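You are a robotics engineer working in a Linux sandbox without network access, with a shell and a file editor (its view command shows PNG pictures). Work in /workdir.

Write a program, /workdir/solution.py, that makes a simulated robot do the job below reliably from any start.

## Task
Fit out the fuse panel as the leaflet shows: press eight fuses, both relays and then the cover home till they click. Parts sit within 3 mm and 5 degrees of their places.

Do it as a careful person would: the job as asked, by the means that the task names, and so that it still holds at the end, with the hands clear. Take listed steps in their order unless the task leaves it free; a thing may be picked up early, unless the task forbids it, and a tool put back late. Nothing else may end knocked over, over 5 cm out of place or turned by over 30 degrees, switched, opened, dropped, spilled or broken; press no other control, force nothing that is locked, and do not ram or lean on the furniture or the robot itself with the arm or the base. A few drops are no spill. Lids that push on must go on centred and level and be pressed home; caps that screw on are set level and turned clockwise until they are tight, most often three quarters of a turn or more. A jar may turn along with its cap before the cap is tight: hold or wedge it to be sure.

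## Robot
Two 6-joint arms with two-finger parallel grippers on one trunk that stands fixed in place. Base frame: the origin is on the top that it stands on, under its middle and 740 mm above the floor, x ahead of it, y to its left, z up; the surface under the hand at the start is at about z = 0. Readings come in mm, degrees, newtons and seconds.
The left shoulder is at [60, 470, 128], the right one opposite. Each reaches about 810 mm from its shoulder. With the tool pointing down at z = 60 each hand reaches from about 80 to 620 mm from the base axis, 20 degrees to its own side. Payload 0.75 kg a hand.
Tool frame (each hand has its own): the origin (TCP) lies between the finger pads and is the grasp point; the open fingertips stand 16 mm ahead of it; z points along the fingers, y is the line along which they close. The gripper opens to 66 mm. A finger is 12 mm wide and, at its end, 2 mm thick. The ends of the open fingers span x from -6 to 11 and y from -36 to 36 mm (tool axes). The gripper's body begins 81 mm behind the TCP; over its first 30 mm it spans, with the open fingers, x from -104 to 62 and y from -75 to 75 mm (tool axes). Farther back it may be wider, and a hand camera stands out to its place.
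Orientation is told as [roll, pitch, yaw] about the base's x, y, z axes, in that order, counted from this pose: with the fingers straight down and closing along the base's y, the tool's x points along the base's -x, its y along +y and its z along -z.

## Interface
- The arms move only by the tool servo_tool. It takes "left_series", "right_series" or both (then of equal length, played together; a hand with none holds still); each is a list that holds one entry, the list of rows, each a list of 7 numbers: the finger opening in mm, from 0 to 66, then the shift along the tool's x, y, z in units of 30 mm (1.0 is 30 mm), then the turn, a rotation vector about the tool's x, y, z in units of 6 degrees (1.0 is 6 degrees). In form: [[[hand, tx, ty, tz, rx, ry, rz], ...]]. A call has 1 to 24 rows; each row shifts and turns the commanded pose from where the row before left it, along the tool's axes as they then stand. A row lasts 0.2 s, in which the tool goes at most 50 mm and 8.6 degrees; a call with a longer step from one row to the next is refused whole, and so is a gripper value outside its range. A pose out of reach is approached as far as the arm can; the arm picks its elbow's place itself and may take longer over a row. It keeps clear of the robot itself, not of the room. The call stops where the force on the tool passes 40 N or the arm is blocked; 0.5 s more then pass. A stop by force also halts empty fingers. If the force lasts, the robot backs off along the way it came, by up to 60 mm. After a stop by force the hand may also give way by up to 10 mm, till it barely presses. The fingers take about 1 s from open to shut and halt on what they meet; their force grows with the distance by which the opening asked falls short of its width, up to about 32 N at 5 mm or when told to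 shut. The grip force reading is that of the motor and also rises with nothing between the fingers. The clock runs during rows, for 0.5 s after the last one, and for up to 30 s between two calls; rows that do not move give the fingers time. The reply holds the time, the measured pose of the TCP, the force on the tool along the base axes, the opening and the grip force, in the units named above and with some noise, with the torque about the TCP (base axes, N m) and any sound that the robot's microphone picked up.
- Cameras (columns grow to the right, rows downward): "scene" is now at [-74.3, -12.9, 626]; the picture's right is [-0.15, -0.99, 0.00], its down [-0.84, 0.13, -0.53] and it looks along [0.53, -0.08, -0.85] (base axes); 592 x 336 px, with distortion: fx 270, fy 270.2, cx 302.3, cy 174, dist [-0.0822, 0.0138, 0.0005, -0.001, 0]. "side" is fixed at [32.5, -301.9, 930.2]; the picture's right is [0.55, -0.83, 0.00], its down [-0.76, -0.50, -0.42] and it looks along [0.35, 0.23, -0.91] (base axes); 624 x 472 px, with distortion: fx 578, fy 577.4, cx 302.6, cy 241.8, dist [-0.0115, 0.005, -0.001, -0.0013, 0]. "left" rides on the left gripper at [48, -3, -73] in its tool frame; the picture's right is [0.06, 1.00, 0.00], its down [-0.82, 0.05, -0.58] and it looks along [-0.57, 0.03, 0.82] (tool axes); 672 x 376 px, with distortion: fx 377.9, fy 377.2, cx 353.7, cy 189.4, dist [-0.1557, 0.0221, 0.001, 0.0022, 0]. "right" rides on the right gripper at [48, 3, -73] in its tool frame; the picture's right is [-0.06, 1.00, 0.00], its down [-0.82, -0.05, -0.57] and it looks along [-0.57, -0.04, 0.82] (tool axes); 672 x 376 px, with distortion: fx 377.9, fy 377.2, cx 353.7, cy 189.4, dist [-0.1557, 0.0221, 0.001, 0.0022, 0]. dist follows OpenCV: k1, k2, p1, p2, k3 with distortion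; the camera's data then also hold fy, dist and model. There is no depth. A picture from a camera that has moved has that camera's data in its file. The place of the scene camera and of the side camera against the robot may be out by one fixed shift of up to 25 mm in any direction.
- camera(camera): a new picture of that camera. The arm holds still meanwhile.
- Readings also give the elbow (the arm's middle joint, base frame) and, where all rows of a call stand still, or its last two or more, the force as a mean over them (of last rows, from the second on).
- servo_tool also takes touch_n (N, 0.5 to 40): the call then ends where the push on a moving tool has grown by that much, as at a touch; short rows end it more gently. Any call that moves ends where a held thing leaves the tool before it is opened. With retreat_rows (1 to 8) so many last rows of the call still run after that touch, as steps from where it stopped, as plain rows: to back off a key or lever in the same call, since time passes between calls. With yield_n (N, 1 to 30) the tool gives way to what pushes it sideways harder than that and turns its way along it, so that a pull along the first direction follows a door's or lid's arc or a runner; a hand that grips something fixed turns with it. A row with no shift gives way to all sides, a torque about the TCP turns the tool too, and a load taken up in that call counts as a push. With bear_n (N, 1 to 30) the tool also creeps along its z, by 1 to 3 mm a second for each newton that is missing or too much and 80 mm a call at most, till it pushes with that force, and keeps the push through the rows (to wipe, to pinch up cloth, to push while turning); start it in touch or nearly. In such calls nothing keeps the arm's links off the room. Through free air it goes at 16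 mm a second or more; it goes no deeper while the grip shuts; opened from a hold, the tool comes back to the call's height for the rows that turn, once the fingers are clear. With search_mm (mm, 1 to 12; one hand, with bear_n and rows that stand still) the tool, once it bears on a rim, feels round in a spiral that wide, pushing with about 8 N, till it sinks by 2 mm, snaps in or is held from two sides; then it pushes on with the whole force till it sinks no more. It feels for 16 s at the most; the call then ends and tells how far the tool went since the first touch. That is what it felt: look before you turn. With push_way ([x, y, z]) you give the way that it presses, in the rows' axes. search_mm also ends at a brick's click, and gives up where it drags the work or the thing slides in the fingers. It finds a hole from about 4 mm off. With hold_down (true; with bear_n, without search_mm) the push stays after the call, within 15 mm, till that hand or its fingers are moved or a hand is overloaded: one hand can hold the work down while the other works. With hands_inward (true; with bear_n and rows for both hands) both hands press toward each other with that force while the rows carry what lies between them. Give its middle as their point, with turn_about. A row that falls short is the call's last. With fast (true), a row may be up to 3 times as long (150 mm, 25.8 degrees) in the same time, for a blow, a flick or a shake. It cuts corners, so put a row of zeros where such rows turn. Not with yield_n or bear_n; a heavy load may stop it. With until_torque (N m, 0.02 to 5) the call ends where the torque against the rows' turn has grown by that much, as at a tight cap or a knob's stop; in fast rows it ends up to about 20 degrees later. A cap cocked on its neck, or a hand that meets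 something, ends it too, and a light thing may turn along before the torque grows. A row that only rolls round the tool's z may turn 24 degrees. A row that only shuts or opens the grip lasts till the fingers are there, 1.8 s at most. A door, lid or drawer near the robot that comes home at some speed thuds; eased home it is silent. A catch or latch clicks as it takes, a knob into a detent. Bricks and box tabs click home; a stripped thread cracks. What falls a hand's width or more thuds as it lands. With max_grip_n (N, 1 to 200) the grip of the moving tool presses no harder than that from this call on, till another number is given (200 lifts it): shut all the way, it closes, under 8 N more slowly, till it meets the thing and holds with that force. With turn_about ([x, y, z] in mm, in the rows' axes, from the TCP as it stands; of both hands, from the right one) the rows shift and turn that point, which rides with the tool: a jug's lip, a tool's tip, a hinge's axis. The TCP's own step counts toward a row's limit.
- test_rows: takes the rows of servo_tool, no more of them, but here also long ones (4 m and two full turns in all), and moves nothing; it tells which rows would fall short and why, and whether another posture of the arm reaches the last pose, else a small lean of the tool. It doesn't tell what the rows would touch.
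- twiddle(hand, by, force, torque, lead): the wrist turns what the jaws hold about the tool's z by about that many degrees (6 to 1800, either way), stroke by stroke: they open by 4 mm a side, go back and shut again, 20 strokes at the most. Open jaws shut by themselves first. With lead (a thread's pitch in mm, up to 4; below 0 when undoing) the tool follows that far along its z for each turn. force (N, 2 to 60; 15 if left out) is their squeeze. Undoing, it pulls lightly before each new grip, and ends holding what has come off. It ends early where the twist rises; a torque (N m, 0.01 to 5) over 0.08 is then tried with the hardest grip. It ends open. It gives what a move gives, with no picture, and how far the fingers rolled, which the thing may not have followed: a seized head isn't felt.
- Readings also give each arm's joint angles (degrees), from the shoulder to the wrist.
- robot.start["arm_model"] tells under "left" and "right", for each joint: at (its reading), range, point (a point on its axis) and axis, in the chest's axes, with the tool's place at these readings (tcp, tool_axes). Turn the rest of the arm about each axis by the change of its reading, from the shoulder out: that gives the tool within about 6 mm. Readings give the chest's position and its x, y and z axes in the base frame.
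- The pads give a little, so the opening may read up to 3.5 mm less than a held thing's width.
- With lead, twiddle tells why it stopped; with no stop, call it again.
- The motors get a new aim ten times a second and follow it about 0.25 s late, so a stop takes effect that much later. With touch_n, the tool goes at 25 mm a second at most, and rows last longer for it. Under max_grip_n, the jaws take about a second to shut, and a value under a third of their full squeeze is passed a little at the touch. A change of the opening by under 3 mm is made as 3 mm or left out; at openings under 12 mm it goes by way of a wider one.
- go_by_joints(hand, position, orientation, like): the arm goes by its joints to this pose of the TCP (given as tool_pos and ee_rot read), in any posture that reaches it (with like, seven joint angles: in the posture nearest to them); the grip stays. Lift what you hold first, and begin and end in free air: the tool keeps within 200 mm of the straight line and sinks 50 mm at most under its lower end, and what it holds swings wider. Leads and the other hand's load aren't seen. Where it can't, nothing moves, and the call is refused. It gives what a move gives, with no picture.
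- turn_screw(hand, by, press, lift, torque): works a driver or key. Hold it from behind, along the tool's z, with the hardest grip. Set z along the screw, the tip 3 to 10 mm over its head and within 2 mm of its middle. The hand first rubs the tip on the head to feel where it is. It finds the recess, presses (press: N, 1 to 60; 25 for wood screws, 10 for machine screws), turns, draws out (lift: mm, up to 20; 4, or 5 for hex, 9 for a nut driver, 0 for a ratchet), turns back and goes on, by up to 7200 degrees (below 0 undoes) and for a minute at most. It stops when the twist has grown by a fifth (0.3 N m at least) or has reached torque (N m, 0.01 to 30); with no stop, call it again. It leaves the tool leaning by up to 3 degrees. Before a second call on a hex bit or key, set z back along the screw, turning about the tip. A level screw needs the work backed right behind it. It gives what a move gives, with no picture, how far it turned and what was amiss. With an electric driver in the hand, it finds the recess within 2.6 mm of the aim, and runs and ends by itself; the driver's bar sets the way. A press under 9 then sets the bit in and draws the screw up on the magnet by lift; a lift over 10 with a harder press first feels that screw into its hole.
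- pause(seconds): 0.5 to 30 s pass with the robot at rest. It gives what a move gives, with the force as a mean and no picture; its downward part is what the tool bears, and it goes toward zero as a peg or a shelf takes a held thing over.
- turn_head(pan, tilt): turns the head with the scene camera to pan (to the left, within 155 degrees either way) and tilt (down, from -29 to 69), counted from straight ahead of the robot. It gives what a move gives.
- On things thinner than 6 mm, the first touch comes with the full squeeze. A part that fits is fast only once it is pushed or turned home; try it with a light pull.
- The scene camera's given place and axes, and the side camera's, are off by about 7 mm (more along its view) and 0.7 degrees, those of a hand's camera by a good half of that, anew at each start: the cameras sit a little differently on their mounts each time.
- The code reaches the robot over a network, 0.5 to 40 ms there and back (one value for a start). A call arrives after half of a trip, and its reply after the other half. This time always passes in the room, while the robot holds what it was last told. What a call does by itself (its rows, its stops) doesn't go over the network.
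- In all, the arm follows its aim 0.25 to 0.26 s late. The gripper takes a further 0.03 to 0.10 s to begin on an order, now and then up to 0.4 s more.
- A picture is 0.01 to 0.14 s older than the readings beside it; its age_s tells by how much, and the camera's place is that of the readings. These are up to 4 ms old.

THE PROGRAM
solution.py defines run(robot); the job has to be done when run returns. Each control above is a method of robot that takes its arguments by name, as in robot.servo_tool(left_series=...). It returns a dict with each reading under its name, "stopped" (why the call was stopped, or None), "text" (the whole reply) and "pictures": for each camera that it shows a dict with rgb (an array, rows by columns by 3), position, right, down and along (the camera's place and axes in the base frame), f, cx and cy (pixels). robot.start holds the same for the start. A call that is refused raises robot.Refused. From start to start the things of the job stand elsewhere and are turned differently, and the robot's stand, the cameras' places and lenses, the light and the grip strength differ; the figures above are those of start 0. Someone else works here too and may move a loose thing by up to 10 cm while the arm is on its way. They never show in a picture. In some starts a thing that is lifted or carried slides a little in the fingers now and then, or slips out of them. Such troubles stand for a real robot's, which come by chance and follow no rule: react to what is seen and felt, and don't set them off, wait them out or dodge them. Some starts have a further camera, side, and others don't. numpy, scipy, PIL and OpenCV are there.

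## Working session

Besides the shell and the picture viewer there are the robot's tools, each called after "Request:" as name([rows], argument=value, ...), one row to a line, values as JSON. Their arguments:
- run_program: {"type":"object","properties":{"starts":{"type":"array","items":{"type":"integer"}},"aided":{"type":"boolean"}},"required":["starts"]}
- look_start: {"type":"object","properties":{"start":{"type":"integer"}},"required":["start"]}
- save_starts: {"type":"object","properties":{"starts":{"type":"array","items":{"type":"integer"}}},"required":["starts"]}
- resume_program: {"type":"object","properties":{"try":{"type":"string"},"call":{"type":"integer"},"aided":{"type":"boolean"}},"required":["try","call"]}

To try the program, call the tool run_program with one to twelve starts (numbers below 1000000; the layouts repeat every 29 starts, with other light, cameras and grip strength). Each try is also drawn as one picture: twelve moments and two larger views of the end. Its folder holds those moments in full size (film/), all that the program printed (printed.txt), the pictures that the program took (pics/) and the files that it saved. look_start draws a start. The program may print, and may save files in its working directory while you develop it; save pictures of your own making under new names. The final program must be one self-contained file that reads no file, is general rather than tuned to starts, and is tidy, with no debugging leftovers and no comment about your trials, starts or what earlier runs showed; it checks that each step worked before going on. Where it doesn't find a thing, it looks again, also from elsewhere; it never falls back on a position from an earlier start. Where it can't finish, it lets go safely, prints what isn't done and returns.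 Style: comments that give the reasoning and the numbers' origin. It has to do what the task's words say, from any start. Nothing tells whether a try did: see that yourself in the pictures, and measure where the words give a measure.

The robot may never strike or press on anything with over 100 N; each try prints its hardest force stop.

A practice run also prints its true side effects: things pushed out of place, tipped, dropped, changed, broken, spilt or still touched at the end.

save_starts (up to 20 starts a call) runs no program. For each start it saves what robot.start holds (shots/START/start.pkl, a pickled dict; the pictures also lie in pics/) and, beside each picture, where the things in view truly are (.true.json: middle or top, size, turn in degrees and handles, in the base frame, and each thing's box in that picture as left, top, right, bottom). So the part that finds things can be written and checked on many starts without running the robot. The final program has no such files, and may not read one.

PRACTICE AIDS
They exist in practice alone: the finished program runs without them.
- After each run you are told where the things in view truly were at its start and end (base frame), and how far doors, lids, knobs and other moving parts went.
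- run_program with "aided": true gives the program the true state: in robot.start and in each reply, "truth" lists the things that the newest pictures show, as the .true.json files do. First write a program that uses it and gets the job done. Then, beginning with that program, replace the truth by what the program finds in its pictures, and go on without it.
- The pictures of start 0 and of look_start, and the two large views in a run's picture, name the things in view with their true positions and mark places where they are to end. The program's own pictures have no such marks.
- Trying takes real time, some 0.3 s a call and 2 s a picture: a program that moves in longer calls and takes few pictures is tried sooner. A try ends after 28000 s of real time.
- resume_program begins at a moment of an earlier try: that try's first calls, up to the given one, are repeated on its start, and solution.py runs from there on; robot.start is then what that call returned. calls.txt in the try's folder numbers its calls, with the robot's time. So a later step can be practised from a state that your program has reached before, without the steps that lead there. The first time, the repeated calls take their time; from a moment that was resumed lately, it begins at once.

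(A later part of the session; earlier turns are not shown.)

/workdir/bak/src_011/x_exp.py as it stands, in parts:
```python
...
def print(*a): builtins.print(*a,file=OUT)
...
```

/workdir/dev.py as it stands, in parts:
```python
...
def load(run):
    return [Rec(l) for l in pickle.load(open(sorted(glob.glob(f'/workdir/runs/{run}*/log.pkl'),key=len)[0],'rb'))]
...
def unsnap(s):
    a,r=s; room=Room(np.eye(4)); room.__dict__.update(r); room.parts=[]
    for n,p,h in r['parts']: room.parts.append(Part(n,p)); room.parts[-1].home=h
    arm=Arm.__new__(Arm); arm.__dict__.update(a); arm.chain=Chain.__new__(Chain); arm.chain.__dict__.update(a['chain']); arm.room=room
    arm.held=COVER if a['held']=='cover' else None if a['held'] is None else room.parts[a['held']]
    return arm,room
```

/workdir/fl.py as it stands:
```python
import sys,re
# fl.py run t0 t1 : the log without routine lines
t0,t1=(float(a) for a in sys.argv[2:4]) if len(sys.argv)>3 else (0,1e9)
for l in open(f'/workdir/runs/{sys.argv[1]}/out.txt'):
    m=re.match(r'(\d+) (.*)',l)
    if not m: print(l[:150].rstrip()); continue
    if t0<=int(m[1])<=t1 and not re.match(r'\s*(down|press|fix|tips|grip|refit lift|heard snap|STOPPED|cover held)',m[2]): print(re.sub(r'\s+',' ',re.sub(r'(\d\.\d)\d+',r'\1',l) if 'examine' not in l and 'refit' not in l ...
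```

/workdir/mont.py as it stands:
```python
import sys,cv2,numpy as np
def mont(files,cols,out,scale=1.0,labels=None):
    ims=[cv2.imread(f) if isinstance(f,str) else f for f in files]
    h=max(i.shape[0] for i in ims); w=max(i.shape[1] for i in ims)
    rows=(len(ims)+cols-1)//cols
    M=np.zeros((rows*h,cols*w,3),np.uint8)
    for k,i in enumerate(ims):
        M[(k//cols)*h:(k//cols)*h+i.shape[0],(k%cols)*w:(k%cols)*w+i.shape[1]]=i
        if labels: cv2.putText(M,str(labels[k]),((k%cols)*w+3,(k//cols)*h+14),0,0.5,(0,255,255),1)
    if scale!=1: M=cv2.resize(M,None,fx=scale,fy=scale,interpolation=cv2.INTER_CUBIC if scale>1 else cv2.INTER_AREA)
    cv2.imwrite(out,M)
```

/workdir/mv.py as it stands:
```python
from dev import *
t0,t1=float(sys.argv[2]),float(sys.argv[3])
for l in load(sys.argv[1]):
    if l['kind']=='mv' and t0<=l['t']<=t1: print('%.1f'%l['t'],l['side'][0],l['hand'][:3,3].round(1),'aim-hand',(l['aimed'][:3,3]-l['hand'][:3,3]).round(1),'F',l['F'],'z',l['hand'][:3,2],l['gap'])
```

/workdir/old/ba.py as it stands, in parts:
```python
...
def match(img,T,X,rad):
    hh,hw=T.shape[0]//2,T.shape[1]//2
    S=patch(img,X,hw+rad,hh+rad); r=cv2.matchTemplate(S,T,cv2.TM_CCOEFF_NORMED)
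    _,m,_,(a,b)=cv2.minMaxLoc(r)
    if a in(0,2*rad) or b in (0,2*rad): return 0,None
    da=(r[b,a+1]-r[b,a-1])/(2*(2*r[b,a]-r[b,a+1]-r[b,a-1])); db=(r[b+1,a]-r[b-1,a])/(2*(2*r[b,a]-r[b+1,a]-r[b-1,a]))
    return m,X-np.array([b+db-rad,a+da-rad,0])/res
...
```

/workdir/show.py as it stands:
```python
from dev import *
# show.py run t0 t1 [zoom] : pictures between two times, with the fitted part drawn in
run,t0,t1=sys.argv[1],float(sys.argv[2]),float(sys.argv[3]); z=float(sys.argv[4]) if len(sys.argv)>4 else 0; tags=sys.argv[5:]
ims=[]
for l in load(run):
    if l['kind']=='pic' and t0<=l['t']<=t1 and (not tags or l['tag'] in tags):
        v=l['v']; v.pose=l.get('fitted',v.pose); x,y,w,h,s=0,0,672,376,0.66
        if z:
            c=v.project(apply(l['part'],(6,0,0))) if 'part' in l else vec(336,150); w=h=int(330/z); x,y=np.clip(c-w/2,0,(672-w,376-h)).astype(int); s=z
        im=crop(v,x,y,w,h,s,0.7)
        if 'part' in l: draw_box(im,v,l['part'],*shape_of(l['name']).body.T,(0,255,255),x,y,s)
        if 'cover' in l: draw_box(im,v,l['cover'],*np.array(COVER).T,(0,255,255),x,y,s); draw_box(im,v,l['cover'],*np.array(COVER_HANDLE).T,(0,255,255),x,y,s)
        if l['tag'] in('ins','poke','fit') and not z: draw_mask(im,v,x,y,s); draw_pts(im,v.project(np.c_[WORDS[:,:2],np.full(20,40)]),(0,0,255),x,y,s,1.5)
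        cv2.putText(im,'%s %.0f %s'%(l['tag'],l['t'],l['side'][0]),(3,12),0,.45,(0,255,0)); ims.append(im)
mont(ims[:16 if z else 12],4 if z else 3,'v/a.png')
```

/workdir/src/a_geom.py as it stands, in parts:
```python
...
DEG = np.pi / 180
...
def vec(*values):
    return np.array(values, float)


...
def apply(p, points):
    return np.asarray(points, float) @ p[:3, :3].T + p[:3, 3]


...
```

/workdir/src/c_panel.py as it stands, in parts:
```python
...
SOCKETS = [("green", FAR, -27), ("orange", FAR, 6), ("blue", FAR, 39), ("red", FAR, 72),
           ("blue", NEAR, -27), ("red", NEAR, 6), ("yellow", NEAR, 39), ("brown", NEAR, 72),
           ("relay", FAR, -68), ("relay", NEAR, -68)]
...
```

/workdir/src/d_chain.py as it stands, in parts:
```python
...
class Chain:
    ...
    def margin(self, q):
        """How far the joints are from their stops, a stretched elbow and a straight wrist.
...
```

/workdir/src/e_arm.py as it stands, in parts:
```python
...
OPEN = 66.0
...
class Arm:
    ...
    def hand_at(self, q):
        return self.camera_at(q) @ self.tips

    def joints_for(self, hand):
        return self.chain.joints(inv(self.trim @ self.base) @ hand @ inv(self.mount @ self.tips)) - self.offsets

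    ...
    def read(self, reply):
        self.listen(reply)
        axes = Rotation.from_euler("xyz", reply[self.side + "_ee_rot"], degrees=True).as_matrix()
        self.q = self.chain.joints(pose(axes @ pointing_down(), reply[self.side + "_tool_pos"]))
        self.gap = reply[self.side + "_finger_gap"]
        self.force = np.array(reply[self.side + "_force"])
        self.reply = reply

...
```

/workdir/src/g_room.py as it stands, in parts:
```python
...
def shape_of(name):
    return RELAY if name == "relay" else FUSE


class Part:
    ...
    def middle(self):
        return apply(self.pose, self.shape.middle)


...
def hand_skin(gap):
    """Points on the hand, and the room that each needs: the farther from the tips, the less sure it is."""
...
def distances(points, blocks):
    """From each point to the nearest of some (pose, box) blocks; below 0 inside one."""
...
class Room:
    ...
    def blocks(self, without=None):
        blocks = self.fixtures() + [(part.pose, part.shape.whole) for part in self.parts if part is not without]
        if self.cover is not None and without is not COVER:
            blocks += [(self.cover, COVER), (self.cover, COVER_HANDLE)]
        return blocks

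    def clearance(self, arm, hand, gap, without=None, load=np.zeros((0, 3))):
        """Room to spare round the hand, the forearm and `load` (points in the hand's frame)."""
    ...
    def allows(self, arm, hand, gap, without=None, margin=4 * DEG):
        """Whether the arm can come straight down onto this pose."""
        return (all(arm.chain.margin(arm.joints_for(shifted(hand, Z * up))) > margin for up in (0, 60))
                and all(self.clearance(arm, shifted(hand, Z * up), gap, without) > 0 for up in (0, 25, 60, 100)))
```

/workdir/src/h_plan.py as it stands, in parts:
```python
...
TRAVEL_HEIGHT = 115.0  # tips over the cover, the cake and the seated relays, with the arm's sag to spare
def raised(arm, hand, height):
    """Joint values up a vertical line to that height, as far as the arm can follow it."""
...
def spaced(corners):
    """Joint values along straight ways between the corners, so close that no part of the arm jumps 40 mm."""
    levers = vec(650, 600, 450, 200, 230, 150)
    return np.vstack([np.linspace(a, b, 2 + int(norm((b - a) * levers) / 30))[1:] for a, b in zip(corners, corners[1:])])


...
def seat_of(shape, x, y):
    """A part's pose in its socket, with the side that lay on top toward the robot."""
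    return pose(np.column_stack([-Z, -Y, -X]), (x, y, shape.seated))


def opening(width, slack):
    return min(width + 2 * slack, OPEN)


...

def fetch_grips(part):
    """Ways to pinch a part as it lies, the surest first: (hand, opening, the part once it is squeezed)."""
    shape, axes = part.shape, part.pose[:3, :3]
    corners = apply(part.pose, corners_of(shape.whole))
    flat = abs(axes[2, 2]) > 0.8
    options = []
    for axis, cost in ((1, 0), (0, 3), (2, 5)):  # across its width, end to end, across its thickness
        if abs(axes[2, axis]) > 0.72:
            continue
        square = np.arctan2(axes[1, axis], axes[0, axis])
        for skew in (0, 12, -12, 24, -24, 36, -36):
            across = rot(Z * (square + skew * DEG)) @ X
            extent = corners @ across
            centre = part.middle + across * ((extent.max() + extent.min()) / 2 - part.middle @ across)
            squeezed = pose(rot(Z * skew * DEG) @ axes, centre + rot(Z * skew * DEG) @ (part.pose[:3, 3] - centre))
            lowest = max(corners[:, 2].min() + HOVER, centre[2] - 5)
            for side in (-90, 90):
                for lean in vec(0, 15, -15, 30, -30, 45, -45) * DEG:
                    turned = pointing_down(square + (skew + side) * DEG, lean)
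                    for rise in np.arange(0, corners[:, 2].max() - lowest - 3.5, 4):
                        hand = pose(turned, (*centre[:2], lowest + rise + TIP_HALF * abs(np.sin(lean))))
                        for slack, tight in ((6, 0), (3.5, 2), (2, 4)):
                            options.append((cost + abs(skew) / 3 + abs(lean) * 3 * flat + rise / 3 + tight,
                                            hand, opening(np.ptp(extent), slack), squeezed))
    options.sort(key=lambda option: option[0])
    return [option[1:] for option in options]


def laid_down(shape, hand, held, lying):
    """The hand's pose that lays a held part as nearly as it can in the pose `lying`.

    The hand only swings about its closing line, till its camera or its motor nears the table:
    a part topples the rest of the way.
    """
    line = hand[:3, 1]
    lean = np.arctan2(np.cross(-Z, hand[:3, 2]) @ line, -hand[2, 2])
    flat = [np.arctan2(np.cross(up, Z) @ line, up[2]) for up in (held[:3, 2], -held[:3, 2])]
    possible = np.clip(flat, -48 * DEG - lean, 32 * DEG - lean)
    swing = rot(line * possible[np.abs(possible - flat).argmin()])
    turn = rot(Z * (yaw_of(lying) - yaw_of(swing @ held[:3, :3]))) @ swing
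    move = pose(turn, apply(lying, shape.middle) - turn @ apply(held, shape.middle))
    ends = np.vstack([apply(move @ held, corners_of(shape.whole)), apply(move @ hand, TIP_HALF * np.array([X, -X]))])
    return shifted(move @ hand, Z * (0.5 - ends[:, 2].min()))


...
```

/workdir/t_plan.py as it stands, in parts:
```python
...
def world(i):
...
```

```bash
cd /workdir; python3 mv.py 023_start41 333 362 | cut -c1-150; echo; python3 fl.py 023_start64 330 400 | cut -c1-130; python3 mv.py 023_start64 372 400 | cut -c1-150; grep -n "^\s*\(27[0-9]\|28[0-9]\)" runs/023_start41/calls.txt | head -3; head -c 600 runs/023_start41/calls.txt
```

```text
334.3 r [ 134.6 -175.2   43.4] aim-hand [0.1 0.8 2.8] F [1.8 1.1 2.6] z [-0. -0. -1.] 37.0
335.5 r [ 133.4 -174.9   14.1] aim-hand [0.  0.5 2.8] F [1.4 0.5 3.7] z [-0.01 -0.   -1.  ] 37.0
336.3 r [ 133.6 -175.     5.6] aim-hand [-0.4  0.2  2.3] F [1.6 1.2 3.1] z [-0. -0. -1.] 37.0
337.0 r [ 133.7 -175.2    3. ] aim-hand [-1.   0.1  1.8] F [3.7 2.1 4.4] z [-0. -0. -1.] 37.0
337.7 r [ 133.8 -175.1    2.5] aim-hand [-1.7 -0.1  1.1] F [2.4 1.3 3.1] z [-0. -0. -1.] 37.0
338.4 r [ 133.5 -174.8    2.3] aim-hand [-1.7 -0.5  1.7] F [2.6 0.6 5.4] z [ 0.  0. -1.] 37.0
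339.2 r [ 134.2 -174.7    1.2] aim-hand [-2.2 -1.9  1.8] F [5.7 3.7 5.8] z [ 0.  0. -1.] 37.0
339.9 r [ 134.2 -174.8    1.2] aim-hand [-1.9 -1.5  8.1] F [12.5  7.3  2.9] z [ 0.  0. -1.] 37.2
340.6 r [ 133.9 -175.     1.3] aim-hand [-2.8 -1.7  7.9] F [13.7  7.1  2.2] z [ 0.01  0.   -1.  ] 37.2
341.4 r [ 132.4 -176.     1.2] aim-hand [-2.2 -0.8  7.9] F [13.3  7.3  2.6] z [ 0.01  0.   -1.  ] 37.2
342.1 r [ 132.3 -176.     1.2] aim-hand [-0.2  0.8  2.3] F [-5.4 -3.   3. ] z [ 0. -0. -1.] 37.2
342.8 r [ 132.3 -176.     0.8] aim-hand [0.6 1.5 2.6] F [-7.4 -4.7  5.1] z [-0.   -0.01 -1.  ] 37.0
343.6 r [ 132.5 -175.9    0.8] aim-hand [1.2 2.1 2.6] F [-7.9 -5.1  6. ] z [-0.01 -0.01 -1.  ] 37.0
344.3 r [ 132.6 -176.     0.9] aim-hand [1.8 2.8 2.6] F [-9.2 -4.6  8.2] z [-0.01 -0.01 -1.  ] 36.7
345.0 r [ 132.8 -175.8    0.8] aim-hand [1.3 2.3 2.7] F [-0.2 -0.3 11.8] z [-0.01 -0.01 -1.  ] 36.7
346.0 r [ 131.2 -168.6    0.7] aim-hand [ 2.9 -4.9  2.8] F [-0.9  1.5  6.3] z [-0.   -0.01 -1.  ] 20.5
347.8 r [ 130.9 -174.3  100.8] aim-hand [ 3.2  0.8 22.7] F [ 0.8  0.2 -4.8] z [-0.03 -0.02 -1.  ] 20.5
353.1 r [-88.8 -28.3 118.3] aim-hand [ -82.5   18.1 -104.6] F [ 2.3  6.8 -0.7] z [-0.01 -0.03 -1.  ] 20.5
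357.2 r [-171.   -10.5   13.5] aim-hand [-0.4  0.4  0.2] F [-0.2  0.2 -0.4] z [-0. -0. -1.] 0.0
357.9 r [-171.   -10.5   13.5] aim-hand [0. 0. 0.] F [0.1 0.8 0. ] z [-0. -0. -1.] 0.0
358.8 r [-171.   -10.5   13.5] aim-hand [0. 0. 0.] F [ 0.5  1.3 -0.2] z [-0. -0. -1.] 5.9
360.0 r [-171.9  -13.8   63.2] aim-hand [ 0.9  3.3 10.3] F [ 1.   1.1 -4.4] z [-0.01 -0.03 -1.  ] 5.9
360.7 r [-171.9  -13.9   62. ] aim-hand [-0.   0.1  1.2] F [1.2 0.3 3.1] z [-0.01 -0.03 -1.  ] 5.9
361.4 l [-68.7 531.6 246.7] aim-hand [0.  2.1 5.6] F [0.4 0.1 0.8] z [-0.02  0.03 -1.  ] 66.0

341 examine green 1 True [-190.51 -129.71 2.46] [0. 0. 1.] 0.69 0.03 
350 examine green 2 True [-190.86 -128.71 2.46] [0. 0. 1.] 0.77 0.03 
355 examine green 3 True [-191.22 -129.27 2.46] [0. 0. 1.] 0.77 0.42 
355 take green [-191.2 -129.2 2.4] right 45 
363 refit take [0.95] [-0.29 -1.33 0.07 -0.21 -0.1 -0.06] 
365 sunk [0.3 0.4 0.2] [1.7 0.5 2.6] 
366 gap 17.9 
392 head 0.59 [-0.03 0.89] 
395 MISSED 27.0 [-3.9 6.3 26.5] [0. 0. 0.] 
398 head 0.59 [-0.02 0.88] 
374.4 r [ 16.4 -38.1  70.7] aim-hand [-1.   1.5  3.7] F [-0.5  0.6  3.3] z [ 0.93 -0.01 -0.37] 17.9
375.4 r [ 16.3 -37.6  69. ] aim-hand [0.3 4.2 8.2] F [-1.9 -7.   2.4] z [ 0.93 -0.01 -0.37] 17.9
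376.3 r [ 16.6 -37.1  68.3] aim-hand [0.5 3.8 8.9] F [-2.3 -6.7  2.5] z [ 0.93 -0.01 -0.37] 17.9
377.3 r [ 16.7 -36.9  68.4] aim-hand [-0.1  0.7  6.2] F [-0.9 -0.4  1.8] z [ 0.93 -0.01 -0.37] 17.9
378.2 r [ 16.7 -36.9  68.3] aim-hand [-0.   0.5  9.2] F [0.3 1.4 0.8] z [ 0.93 -0.01 -0.37] 17.9
379.2 r [ 16.6 -37.4  67.9] aim-hand [0.1 0.4 9.3] F [ 1.6  4.7 -0.6] z [ 0.93 -0.01 -0.37] 17.9
380.1 r [ 16.9 -39.2  68.9] aim-hand [-0.2  2.   7.5] F [0.4 2.7 0.2] z [ 0.93 -0.02 -0.36] 17.9
381.1 r [ 17.1 -37.5  69.7] aim-hand [0.1 4.8 9.9] F [-1.4 -4.1  0.2] z [ 0.93 -0.01 -0.36] 17.9
382.0 r [ 16.9 -37.7  69.3] aim-hand [-0.5  2.8 13.7] F [ 1.8  6.7 -2.9] z [ 0.93 -0.01 -0.36] 17.9
382.9 r [ 16.1 -36.6  66.3] aim-hand [ 0.2  1.9 16.8] F [ 2.3  8.6 -5. ] z [ 0.93 -0.01 -0.37] 17.9
383.9 r [ 16.6 -38.6  67.5] aim-hand [-0.   2.7  7.5] F [ 0.1 -2.5  2.1] z [ 0.93 -0.01 -0.37] 17.9
384.8 r [ 16.7 -36.8  67.5] aim-hand [0.6 4.3 8.8] F [-3.2 -6.   1.8] z [ 0.93 -0.01 -0.37] 17.9
385.8 r [ 17.2 -37.4  66.3] aim-hand [0.  3.  7.7] F [-0.2 -4.2  3.3] z [ 0.93 -0.01 -0.36] 17.9
386.7 r [ 17.  -37.7  65.9] aim-hand [-0.2  3.  15.4] F [ 0.9  1.1 -2.4] z [ 0.93 -0.01 -0.36] 17.9
387.7 r [ 16.9 -37.7  66. ] aim-hand [-0.3  2.9 15.2] F [ 2.   4.7 -2.7] z [ 0.93 -0.01 -0.36] 17.9
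388.6 r [ 16.7 -37.7  65.1] aim-hand [-0.2  3.1 16.1] F [ 1.2  8.9 -4.1] z [ 0.93 -0.01 -0.37] 17.9
389.6 r [ 31.9 -28.7  68. ] aim-hand [1.6 5.2 8. ] F [-1.6 -6.7  2.8] z [ 0.93  0.02 -0.37] 17.9
390.4 r [ 31.4 -25.9  63.1] aim-hand [-1.1  2.8  5.3] F [ 0.  -0.9  2.2] z [ 0.93  0.03 -0.36] 17.9
391.1 r [ 31.  -24.7  63.8] aim-hand [-0.2  0.2  0.8] F [-0.6  0.5  8.8] z [ 0.93  0.03 -0.36] 17.9
391.9 r [ 31.  -24.7  63.8] aim-hand [-0.4  0.9  2.7] F [-0.7 -1.5  6.6] z [ 0.93  0.03 -0.36] 17.9
392.8 r [ 28.6 -20.7  69.6] aim-hand [ 3.  -6.1 -7.3] F [-2.  -2.1 18.6] z [ 0.94  0.05 -0.32] 17.9
393.5 r [ 28.3 -20.4  70.2] aim-hand [  2.6  -8.3 -14.7] F [-2.3 -3.9 23.8] z [ 0.95  0.05 -0.32] 17.9
394.2 r [ 28.3 -20.4  70.2] aim-hand [  1.9 -10.2 -21.5] F [-2.5  0.1 31.1] z [ 0.95  0.05 -0.32] 17.9
395.0 r [ 28.5 -21.   70.1] aim-hand [ 3.1 -5.7 -7.8] F [-2.5 -5.6 17.6] z [ 0.95  0.05 -0.32] 17.9
396.0 r [ 30.7 -27.2  68.1] aim-hand [ 0.9  0.4 19.2] F [ 1.5  8.7 -6. ] z [ 0.94  0.03 -0.33] 17.9
396.7 r [ 31.5 -27.9  70.7] aim-hand [ 3.7 -0.6  4.2] F [-3.4 -5.   8.1] z [ 0.95  0.03 -0.32] 17.9
397.5 r [ 31.7 -27.8  70.2] aim-hand [ 1.7  0.2 10.9] F [0.7 6.8 1.2] z [ 0.95  0.03 -0.32] 17.9
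398.3 r [ 31.  -26.2  70. ] aim-hand [ 4.3 -2.2  0.2] F [-3.6 -2.4  9.9] z [ 0.95  0.03 -0.32] 17.9
399.1 r [ 30.7 -24.9  70.5] aim-hand [ 5.6 -6.2 -4.3] F [-4.  -2.8 14.4] z [ 0.95  0.04 -0.32] 17.9
399.8 r [ 30.7 -25.1  70.5] aim-hand [ 7.3 -8.6 -6.8] F [-4.3 -1.  17.3] z [ 0.95  0.04 -0.32] 17.9
270:270 428.4 s servo_tool
271:271 428.4 s camera
272:272 431.1 s servo_tool
1 0.9 s go_by_joints
2 1.7 s go_by_joints
3 3.9 s servo_tool
4 7.8 s servo_tool
5 8.5 s servo_tool
6 8.5 s camera
7 14.3 s servo_tool
8 17.7 s servo_tool
9 18.4 s servo_tool
10 18.4 s camera
11 21.0 s servo_tool
12 21.8 s servo_tool
13 21.8 s camera
14 27.4 s servo_tool
15 31.4 s servo_tool
16 32.1 s servo_tool
17 32.1 s camera
18 37.1 s servo_tool
19 37.9 s servo_tool
20 37.9 s camera
21 41.2 s servo_tool
22 41.9 s servo_tool
23 41.9 s camera
24 44.6 s servo_tool
25 45.3 s servo_tool
26 45.4 s camera
27 47.3 s servo_tool
28 48.0 s servo_tool
29 48.0 s camera
30 52.9 s servo_tool
31 57.1 s ser
```

```bash
cd /workdir; awk '$1>=355 && $1<=394' runs/023_start64/out.txt | cut -c1-150; python3 mv.py 023_start64 362 375 | cut -c1-150; python3 show.py 023_start64 360 412 0 take lift ins; cat fl.py
```

```text
355   examine green 3 True [-191.22 -129.27    2.46] [0. 0. 1.] 0.77 0.42
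355 take green [-191.22 -129.27    2.46] right 45
363   refit take [0.95] [-0.29 -1.33  0.07 -0.21 -0.1  -0.06]
365   sunk [0.35 0.48 0.25] [1.7 0.5 2.6]
366   gap 17.9
368   refit lift [0.68] [-0.28 -0.   -0.96 -0.1  -0.04  0.05]
368   refit lift [0.91] [ -0.08  -0.05  -3.74  -1.46 -23.58   0.98]
368   grip [4.34 0.   2.28] [ 6.45  0.   -1.33]
389   fix 0 [0. 0. 0. 0. 0. 0.]
392   fix 0 [0. 0. 0. 0. 0. 0.]
392   head 0.59 [-0.03  0.89]
393   down 18.8 [-3.9   6.36] 26.6 [-2.  -2.1 18.6]
394   press 3 [ 28.28 -20.37  70.23] [-2.3 -3.9 23.8] 17.9
394   press 6 [ 28.28 -20.37  70.23] [-2.5  0.1 31.1] 17.9
362.0 r [-189.4 -129.4   44.4] aim-hand [ -0.2   0.6 -17.6] F [-0.2  1.5  3.3] z [-0.69 -0.19 -0.7 ] 33.0
362.7 r [-189.7 -130.    24.8] aim-hand [0.2 1.2 1.9] F [0.3 1.  2.8] z [-0.69 -0.19 -0.7 ] 33.0
363.8 r [-190.1 -130.6    9.5] aim-hand [0.4 1.7 1.1] F [0.1 0.4 2.2] z [-0.69 -0.19 -0.7 ] 33.0
364.5 r [-189.2 -129.9    5.7] aim-hand [-0.3  1.5  1.6] F [-0.6 -0.5  3.4] z [-0.68 -0.19 -0.7 ] 33.0
365.2 r [-189.5 -129.7    5. ] aim-hand [-1.3  1.2  1.3] F [1.7 0.5 2.6] z [-0.68 -0.19 -0.71] 33.0
366.4 r [-189.7 -130.     4.8] aim-hand [-1.1  1.6  1.5] F [2.6 1.7 3.9] z [-0.69 -0.19 -0.7 ] 17.9
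367.7 r [-192.9 -134.    43.4] aim-hand [ 2.1  5.5 12.9] F [ 0.4  0.9 -5.8] z [-0.69 -0.2  -0.69] 17.9
369.3 r [-189.7 -131.   124.5] aim-hand [-1.1  2.5 11.8] F [ 0.6  1.1 -5.1] z [-0.69 -0.21 -0.69] 17.9
374.4 r [ 16.4 -38.1  70.7] aim-hand [-1.   1.5  3.7] F [-0.5  0.6  3.3] z [ 0.93 -0.01 -0.37] 17.9
import sys,re
# fl.py run t0 t1 : the log without routine lines
t0,t1=(float(a) for a in sys.argv[2:4]) if len(sys.argv)>3 else (0,1e9)
for l in open(f'/workdir/runs/{sys.argv[1]}/out.txt'):
    m=re.match(r'(\d+) (.*)',l)
    if not m: print(l[:150].rstrip()); continue
    if t0<=int(m[1])<=t1 and not re.match(r'\s*(down|press|fix|tips|grip|refit lift|heard snap|STOPPED|cover held)',m[2]): print(re.sub(r'\s+',' ',re.sub(r'(\d\.\d)\d+',r'\1',l) if 'examine' not in l and 'refit' not in l and 'head' not in l else l)[:130].replace('[ ','[').replace('the part ',''))
```

View /workdir/v/a.png

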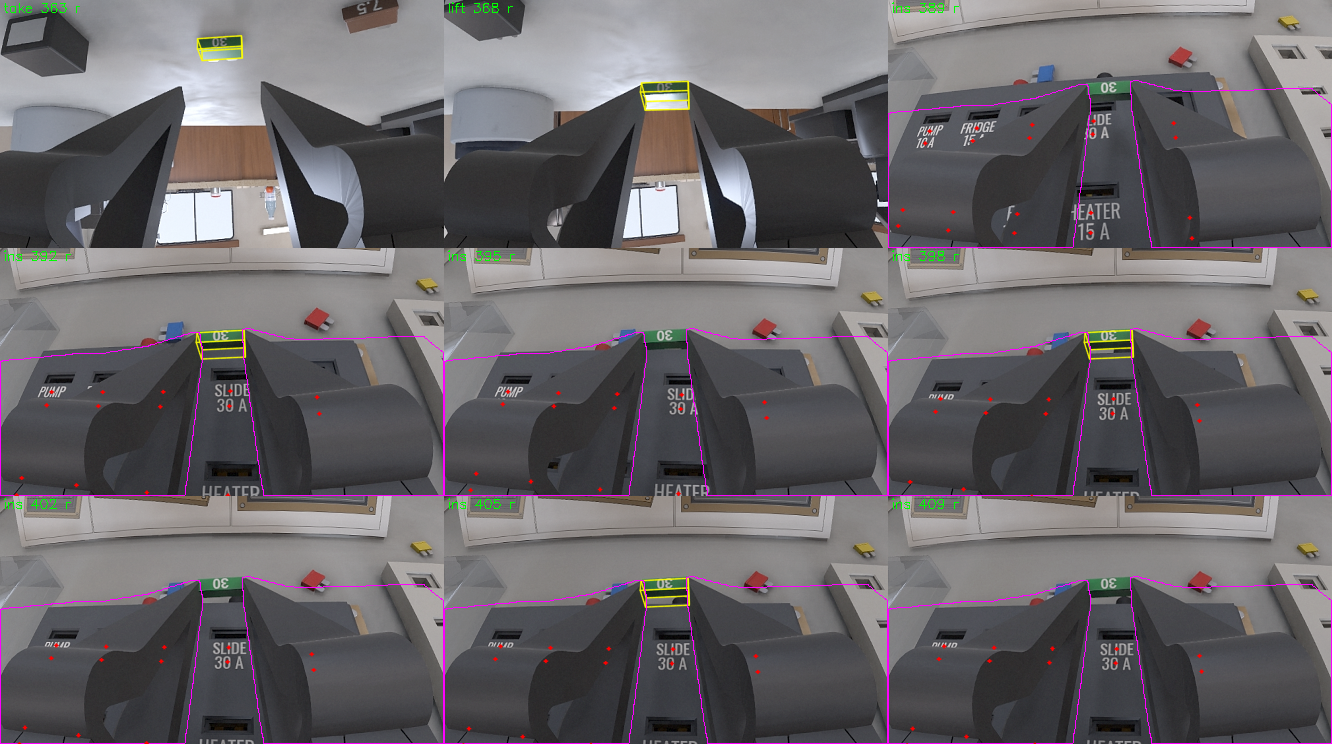

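```bash
cd /workdir; cat > st1.py <<'EOF'
import re,glob,sys,numpy as np
rows=[];F=[]
def nums(s): return [float(x) for x in re.findall(r'-?\d+\.?\d*(?:e-?\d+)?',s)]
for f in sorted(glob.glob('runs/0[12][0-9]_*/out.txt')):
    r=f.split('/')[1]
    if int(r[:3])<17: continue
    L=open(f).read().splitlines()
    for i,l in enumerate(L):
        if ' take ' in l and 'refit' not in l and re.match(r'\d+ take',l):
            name=l.split()[2]; lifts=[]; heads=[]; out=''
            for m in L[i+1:]:
                if 'refit lift' in m: lifts.append((nums(m.split('lift')[1].split(']')[0]),nums(m.split(']',1)[1])))
                if ' head ' in m: heads.append(nums(m.split('head')[1]))
                if 'MISSED' in m: out+='M'
                if 'RESULT' in m: out+='ok';break
                if 'SETBACK' in m: out+=m.split('SETBACK')[1][:32];break
            if len(lifts)==2: rows.append((r,l.split()[0],name,lifts[0][0][0],lifts[1][0][0],lifts[0][1][4]+lifts[1][1][4],heads[0] if heads else None,out))
        if re.match(r'\d+ fetch',l):
            name=l.split()[2]; op=float(l.split('gap')[1].split()[0]); gap=None; out=''; sunk=None
            for m in L[i+1:]:
                if 'sunk' in m and sunk is None: sunk=nums(m.split('sunk')[1])
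                if re.match(r'\d+   gap',m) and gap is None: gap=float(m.split()[-1])
                if 'examine' in m: out='ok';break
                if 'SETBACK' in m: out=m.split('SETBACK')[1][:52];break
            F.append((r,l.split()[0],name,op,gap,out,sunk))
sw=np.array([x[5] for x in rows]); print(len(rows),np.percentile(sw,[1,5,25,50,75,95,99]))
for x in rows:
    if abs(x[5])>4: print(x)
print('miss rate by swing')
for lo,hi in((-30,-4),(-4,-2),(-2,-1),(-1,0),(0,1),(1,2),(2,4),(4,30)):
    s=[x for x in rows if lo<=x[5]<hi and x[2]!='relay']; print(lo,hi,len(s),sum('M' in x[7][:1] for x in s),sum('slid' in x[7] for x in s), np.round(np.mean([x[6][2] for x in s if x[6]]),2) if s else '')
from collections import Counter
print(len(F)); C=Counter((x[2]=='relay',x[3],None if x[4] is None else round(x[4]),x[5]) for x in F)
for k in sorted(C,key=str): print(k,C[k])
EOF
python3 st1.py
```

```text
315 [-1.7204 -0.67   -0.17    0.      0.095   0.383   0.9116]
('023_start64', '355', 'green', 0.68, 0.91, -23.619999999999997, [0.59, -0.03, 0.89], 'MMMM the pins do not find their slot')
miss rate by swing
-30 -4 1 1 0 0.89
-4 -2 0 0 0 
-2 -1 6 1 1 0.32
-1 0 113 5 3 0.05
0 1 122 1 7 -0.07
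1 2 1 0 0 -0.17
2 4 2 0 0 0.06
4 30 0 0 0 
519
(False, 16.9, 4, 'ok') 7
(False, 20.8, 4, ' no free way for the arm') 1
(False, 20.8, 4, 'ok') 5
(False, 23.1, 18, 'ok') 2
(False, 26.1, 18, 'ok') 4
(False, 29.6, 18, 'ok') 1
(False, 30.8, 0, " Missing('the fingers shut on nothing')") 1
(False, 30.8, 17, 'ok') 1
(False, 30.8, 18, 'ok') 16
(False, 31.1, 0, ' the fingers shut on nothing') 3
(False, 31.1, 18, ' stopped in row 11 (right hand): the held thing left') 1
(False, 31.1, 18, ' stopped in row 12 (right hand): the held thing left') 1
(False, 31.1, 18, ' stopped in row 15 (right hand): the held thing left') 1
(False, 31.1, 18, ' stopped in row 18 (right hand): the held thing left') 1
(False, 31.1, 18, ' stopped in row 20 (right hand): the held thing left') 1
(False, 31.1, 18, 'ok') 332
(False, 31.1, None, ' stopped in row 1 (right hand): the force on the too') 12
(False, 31.1, None, ' the fingers landed on something') 4
(False, 31.1, None, ' the part is no longer there') 10
(False, 34.4, 18, 'ok') 1
(False, 34.4, None, ' the fingers landed on something') 1
(False, 34.6, 18, 'ok') 12
(False, 34.6, 19, 'ok') 2
(False, 34.6, 20, ' stopped in row 11 (right hand): the held thing left') 1
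(False, 34.6, 20, 'ok') 1
(False, 34.6, None, ' the fingers landed on something') 1
(False, 34.6, None, ' the part is no longer there') 1
(False, 36.9, 18, 'ok') 2
(False, 37.1, 20, ' stopped in row 15 (right hand): the held thing left') 1
(False, 37.1, 20, 'ok') 1
(False, 37.1, 21, ' stopped in row 7 (right hand): the held thing left ') 1
(False, 37.1, 21, 'ok') 2
(False, 38.5, 21, 'ok') 1
(False, 38.5, 23, 'ok') 1
(True, 34.0, 21, 'ok') 63
(True, 34.0, 22, 'ok') 14
(True, 34.0, None, ' the part is no longer there') 2
(True, 37.3, 21, 'ok') 1
(True, 37.3, 24, 'ok') 1
(True, 43.0, 30, 'ok') 4
(True, 46.9, 30, 'ok') 1
```

```bash
cd /workdir; grep -h -E "^[0-9]+ fetch.*gap (3[4-9]\.[1-9]|4[0-9])" runs/0{18,19,23}_*/out.txt -H | cut -c6-140; cat > t_sk.py <<'EOF'
from t_plan import *
import inspect
src=open('src/h_plan.py').read(); s=src[src.index('def fetch_grips'):src.index('def laid_down')]
s=s.replace('hand, opening(np.ptp(extent), slack), squeezed))','hand, opening(np.ptp(extent), slack), (axis,skew,round(lean/DEG),rise,slack)))').replace('fetch_grips','fg')
exec(s)
for i in range(29):
    arms,room=world(i); out=[]
    for n,x,y in SOCKETS:
        sh=shape_of(n); seat=seat_of(sh,x,y); parts=[p for p in room.parts if p.name==n and not p.home]
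        if not parts: continue
        p=parts[0]; feas=[]
        for hand,gap,info in fg(p):
            if any(f[:2]==info[:2] for f in feas): continue
            if any(room.allows(a,hand,gap,p) for a in arms):
                feas.append(info)
                if feas[0][1]==0 or len(feas)>3: break
        if not feas or feas[0][1]!=0: print(i,n,p.middle.round(),feas,flush=True)
        p.pose=seat; p.home=True
EOF
timeout 560 python3 t_sk.py
```

```text
018_start10/out.txt:808 fetch yellow [   6.76 -134.14    2.46] right gap 38.5 lean 0 -> [-128.76   11.53    1.7 ]
018_start10/out.txt:1021 fetch relay [86.93 10.71  7.5 ] right gap 46.9 lean 0 -> [110.69 -26.75   3.  ]
018_start18/out.txt:532 fetch red [ -20.86 -130.76    2.46] right gap 34.6 lean -15 -> [-129.38  -29.68    2.99]
018_start18/out.txt:698 fetch red [-179.26 -252.84    2.46] right gap 34.6 lean 0 -> [-129.38   10.32    1.7 ]
018_start18/out.txt:1010 fetch relay [ 90.73 101.48  10.24] left gap 37.3 lean 15 -> [-130.     70.     11.04]
018_start22/out.txt:1065 fetch brown [139.03  66.51   2.46] left gap 34.6 lean -30 -> [109.32  29.86   4.2 ]
018_start27/out.txt:298 fetch green [  56.37 -320.01    2.46] right gap 36.9 lean 0 -> [-129.52   -6.98    1.7 ]
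018_start28/out.txt:916 fetch relay [  11.17 -134.43    7.5 ] right gap 43.0 lean 0 -> [-130.88   -6.72    7.  ]
018_start8/out.txt:368 fetch orange [140.79  54.33   2.46] right gap 34.6 lean 15 -> [-169.38  -89.68    2.99]
018_start8/out.txt:732 fetch yellow [   0.17 -133.65    2.46] right gap 37.1 lean 0 -> [-171.36    9.86    1.7 ]
018_start8/out.txt:911 fetch brown [ 104.34 -125.81    2.46] right gap 34.6 lean 0 -> [-170.66   -9.78    1.7 ]
019_start1/out.txt:407 fetch blue [140.78 -17.11   2.46] right gap 34.6 lean -15 -> [110.68 -29.86   2.99]
019_start16/out.txt:929 fetch relay [  21.32 -133.9     7.5 ] right gap 43.0 lean -15 -> [110.   -26.6   12.29]
019_start17/out.txt:711 fetch yellow [ 97.08 -14.87   2.46] right gap 34.6 lean 0 -> [-149.48   69.53    1.7 ]
019_start21/out.txt:979 fetch brown [-184.28 -315.05    2.46] right gap 34.6 lean 30 -> [-129.38   50.32    4.2 ]
019_start22/out.txt:1008 fetch brown [138.32  66.55   2.46] left gap 34.6 lean -30 -> [109.32  29.86   4.2 ]
019_start25/out.txt:684 fetch yellow [  15.15 -156.66    2.46] right gap 38.5 lean -15 -> [-111.59  -28.84    2.99]
019_start9/out.txt:364 fetch orange [ 132.47 -167.9     2.46] right gap 37.1 lean 0 -> [-128.94   -9.14    1.7 ]
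023_start20/out.txt:313 fetch green [137.52  35.82   2.46] right gap 34.6 lean 15 -> [-189.38 -149.68    2.99]
023_start20/out.txt:352 fetch green [137.64  35.93   2.46] right gap 34.6 lean 15 -> [-189.38 -149.68    2.99]
023_start41/out.txt:314 fetch green [ 135.15 -175.64    2.46] right gap 37.1 lean 0 -> [-171.36  -10.14    1.7 ]
023_start44/out.txt:708 fetch yellow [ 156.69 -135.33    2.46] right gap 36.9 lean -30 -> [-172.48   11.8     4.2 ]
023_start80/out.txt:1098 fetch brown [139.51  65.98   2.46] left gap 34.6 lean -30 -> [  9.53 150.52   4.2 ]
3 yellow [86. -8.  2.] []
7 orange [ 293. -211.    2.] []
7 blue [-87. 119.   2.] []
8 yellow [   1. -135.    2.] [(1, -24, 0, np.float64(0.0), 6), (1, -36, 0, np.float64(0.0), 6), (0, 36, 0, np.float64(0.0), 6)]
9 orange [ 132. -168.    2.] [(1, 24, 0, np.float64(0.0), 6), (1, 36, 0, np.float64(0.0), 6)]
10 yellow [  10. -135.    2.] [(0, -24, 0, np.float64(0.0), 6), (1, 36, 0, np.float64(0.0), 6), (0, -36, 0, np.float64(0.0), 6)]
10 relay [87. 11.  8.] [(0, -12, 0, np.float64(0.0), 6), (1, 0, -15, np.float64(8.0), 2), (0, -24, 0, np.float64(8.0), 6), (1, 24, -15, np.float64(8.0), 2)]
12 green [ 135. -176.    2.] [(1, -24, 0, np.float64(0.0), 6), (1, -36, 0, np.float64(0.0), 6), (0, 36, 0, np.float64(0.0), 6), (0, -24, -45, np.float64(0.0), 3.5)]
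18 red [ -20. -131.    2.] [(1, 12, -15, np.float64(0.0), 6), (1, 24, 0, np.float64(0.0), 6), (1, 36, 0, np.float64(0.0), 6)]
22 brown [138.  67.   2.] [(1, 12, -30, np.float64(0.0), 6), (1, -12, 30, np.float64(0.0), 6), (1, 24, -15, np.float64(0.0), 6), (1, -24, -30, np.float64(0.0), 6)]
```

```bash
cd /workdir; cat > t_nw.py <<'EOF'
from dev import *
def why(arm,room,hand):
    points,needs=hand_skin(OPEN)
    wrist,elbow=apply(hand,(0,0,-216)),apply(arm.base,arm.chain.elbow(arm.joints_for(hand)))
    body=apply(hand,points); P=np.vstack([body,np.linspace(wrist,elbow,9)]); N=np.r_[needs,np.full(9,45)]
    B=room.blocks(arm.held); d=[(distances(P,[b])-N) for b in B]; k=int(np.argmin([x.min() for x in d])); j=d[k].argmin()
    return round(d[k].min()),k,np.array(B[k][1]).ravel().round(),(points[j].round() if j<len(points) else 'fore')
for l in load(sys.argv[1]):
  if l['kind']=='noway':
    arm,room=unsnap(l['snap']); goal=l['goal']; print(l['t'],arm.side,'hand',arm.hand[:3,3],'goal',goal[:3,3],goal[:3,2])
    height = TRAVEL_HEIGHT - min([0, *(arm.load @ goal[2, :3])])
    up,down=raised(arm,arm.hand_at(arm.aim),height),raised(arm,goal,height)[::-1]
    ends=np.array([up[-1],down[0]]); print((ends/DEG).round(),[arm.hand_at(e)[:3,3] for e in ends],[why(arm,room,arm.hand_at(e)) for e in ends])
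    for lift, tuck in ((0, 0), (7, 0), (14, 14), (15, 0), (25, 15), (35, 35), (25, -5), (48, 38)):
        vias = ends + vec(0, -lift, tuck, 0, 0, 0) * DEG
        path = spaced([ends[0], *vias, ends[1]])
        c=[room.clearance(arm,arm.hand_at(q),OPEN,arm.held,arm.load) for q in path]; k=np.argmin(c)
        print(lift,tuck,np.round([arm.chain.margin(v)/DEG for v in vias]),len(path),k,np.round(c[:5]),np.round(c[-5:]),why(arm,room,arm.hand_at(path[k])))
EOF
python3 t_nw.py 023_start64;  awk '$1>=709 && $1<=795' runs/023_start64/out.txt | cut -c1-150
```

```text
747.7 left hand [-171.21   34.96   49.6 ] goal [-136.65   52.27   60.77] [ 0.12  0.07 -0.99]
[[-75.  24.  73.   3.  85. 169.]
 [-74.  23.  76.  10.  85.  79.]] [array([-168.23,   28.98,  129.2 ]), array([-136.65,   52.27,  120.77])] [(63, 1, array([-40,  40, -40,  40,   0, 700]), array([ -26.,   76., -118.])), (17, 1, array([-40,  40, -40,  40,   0, 700]), array([-140.,  -27., -168.]))]
0 0 [5. 8.] 10 4 [63. 67. 47. 23.  4.] [ 6.  7.  9. 17. 17.] (4, 1, array([-40,  40, -40,  40,   0, 700]), array([-140.,   27., -168.]))
7 0 [5. 8.] 14 7 [62. 60. 58. 65. 58.] [ 3. 11. 14. 16. 17.] (0, 1, array([-40,  40, -40,  40,   0, 700]), array([-140.,   27., -168.]))
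14 14 [5. 8.] 22 15 [61. 58. 55. 53. 52.] [ 7.  9. 12. 15. 17.] (2, 1, array([-40,  40, -40,  40,   0, 700]), array([-140.,  -27., -168.]))
15 0 [5. 8.] 20 11 [61. 60. 58. 55. 53.] [ 8. 11. 13. 15. 17.] (-1, 1, array([-40,  40, -40,  40,   0, 700]), array([-140.,   27., -168.]))
25 15 [5. 8.] 28 22 [61. 58. 55. 53. 52.] [ 6.  9. 12. 15. 17.] (3, 1, array([-40,  40, -40,  40,   0, 700]), array([-140.,  -27., -168.]))
35 35 [5. 8.] 40 34 [60. 58. 55. 53. 52.] [ 5.  9. 12. 14. 17.] (2, 1, array([-40,  40, -40,  40,   0, 700]), array([-140.,  -27., -168.]))
25 -5 [5. 8.] 26 19 [62. 60. 58. 55. 53.] [ 7. 11. 13. 15. 17.] (4, 1, array([-40,  40, -40,  40,   0, 700]), array([-140.,  -27., -168.]))
48 38 [5. 8.] 48 42 [60. 58. 55. 53. 52.] [ 5.  8. 12. 14. 17.] (2, 1, array([-40,  40, -40,  40,   0, 700]), array([-140.,  -27., -168.]))
709   fix 4 [ 0.55 -1.18  0.31 -0.03  0.07  0.26]
709   head 1.0 [-0.25 -0.13]
709 RESULT blue 30.0 39
709 fetch red [-119.81   40.88    2.46] left gap 31.1 lean 0 -> [-170.    30.     1.7]
733   refit pick [0.95] [-0.62  0.52 -0.7   0.05 -0.03 -0.74]
737   sunk [-0.5   0.42 -0.86] [ 1.3 -2.8  6.1]
738   gap 17.9
748   examine red 1 True [-170.24   28.73    2.46] [0. 0. 1.] 0.75 -0.01
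748 SETBACK no free way for the arm
753 fetch red [-171.46   32.12    2.46] left gap 31.1 lean 0 -> [-170.    30.     1.7]
771   refit pick [0.18] [ 0.16 -4.19 -0.25  0.07 -0.    0.85]
771 SETBACK the part is no longer there
793 search [-171.46   32.12    2.46] 130 3
```

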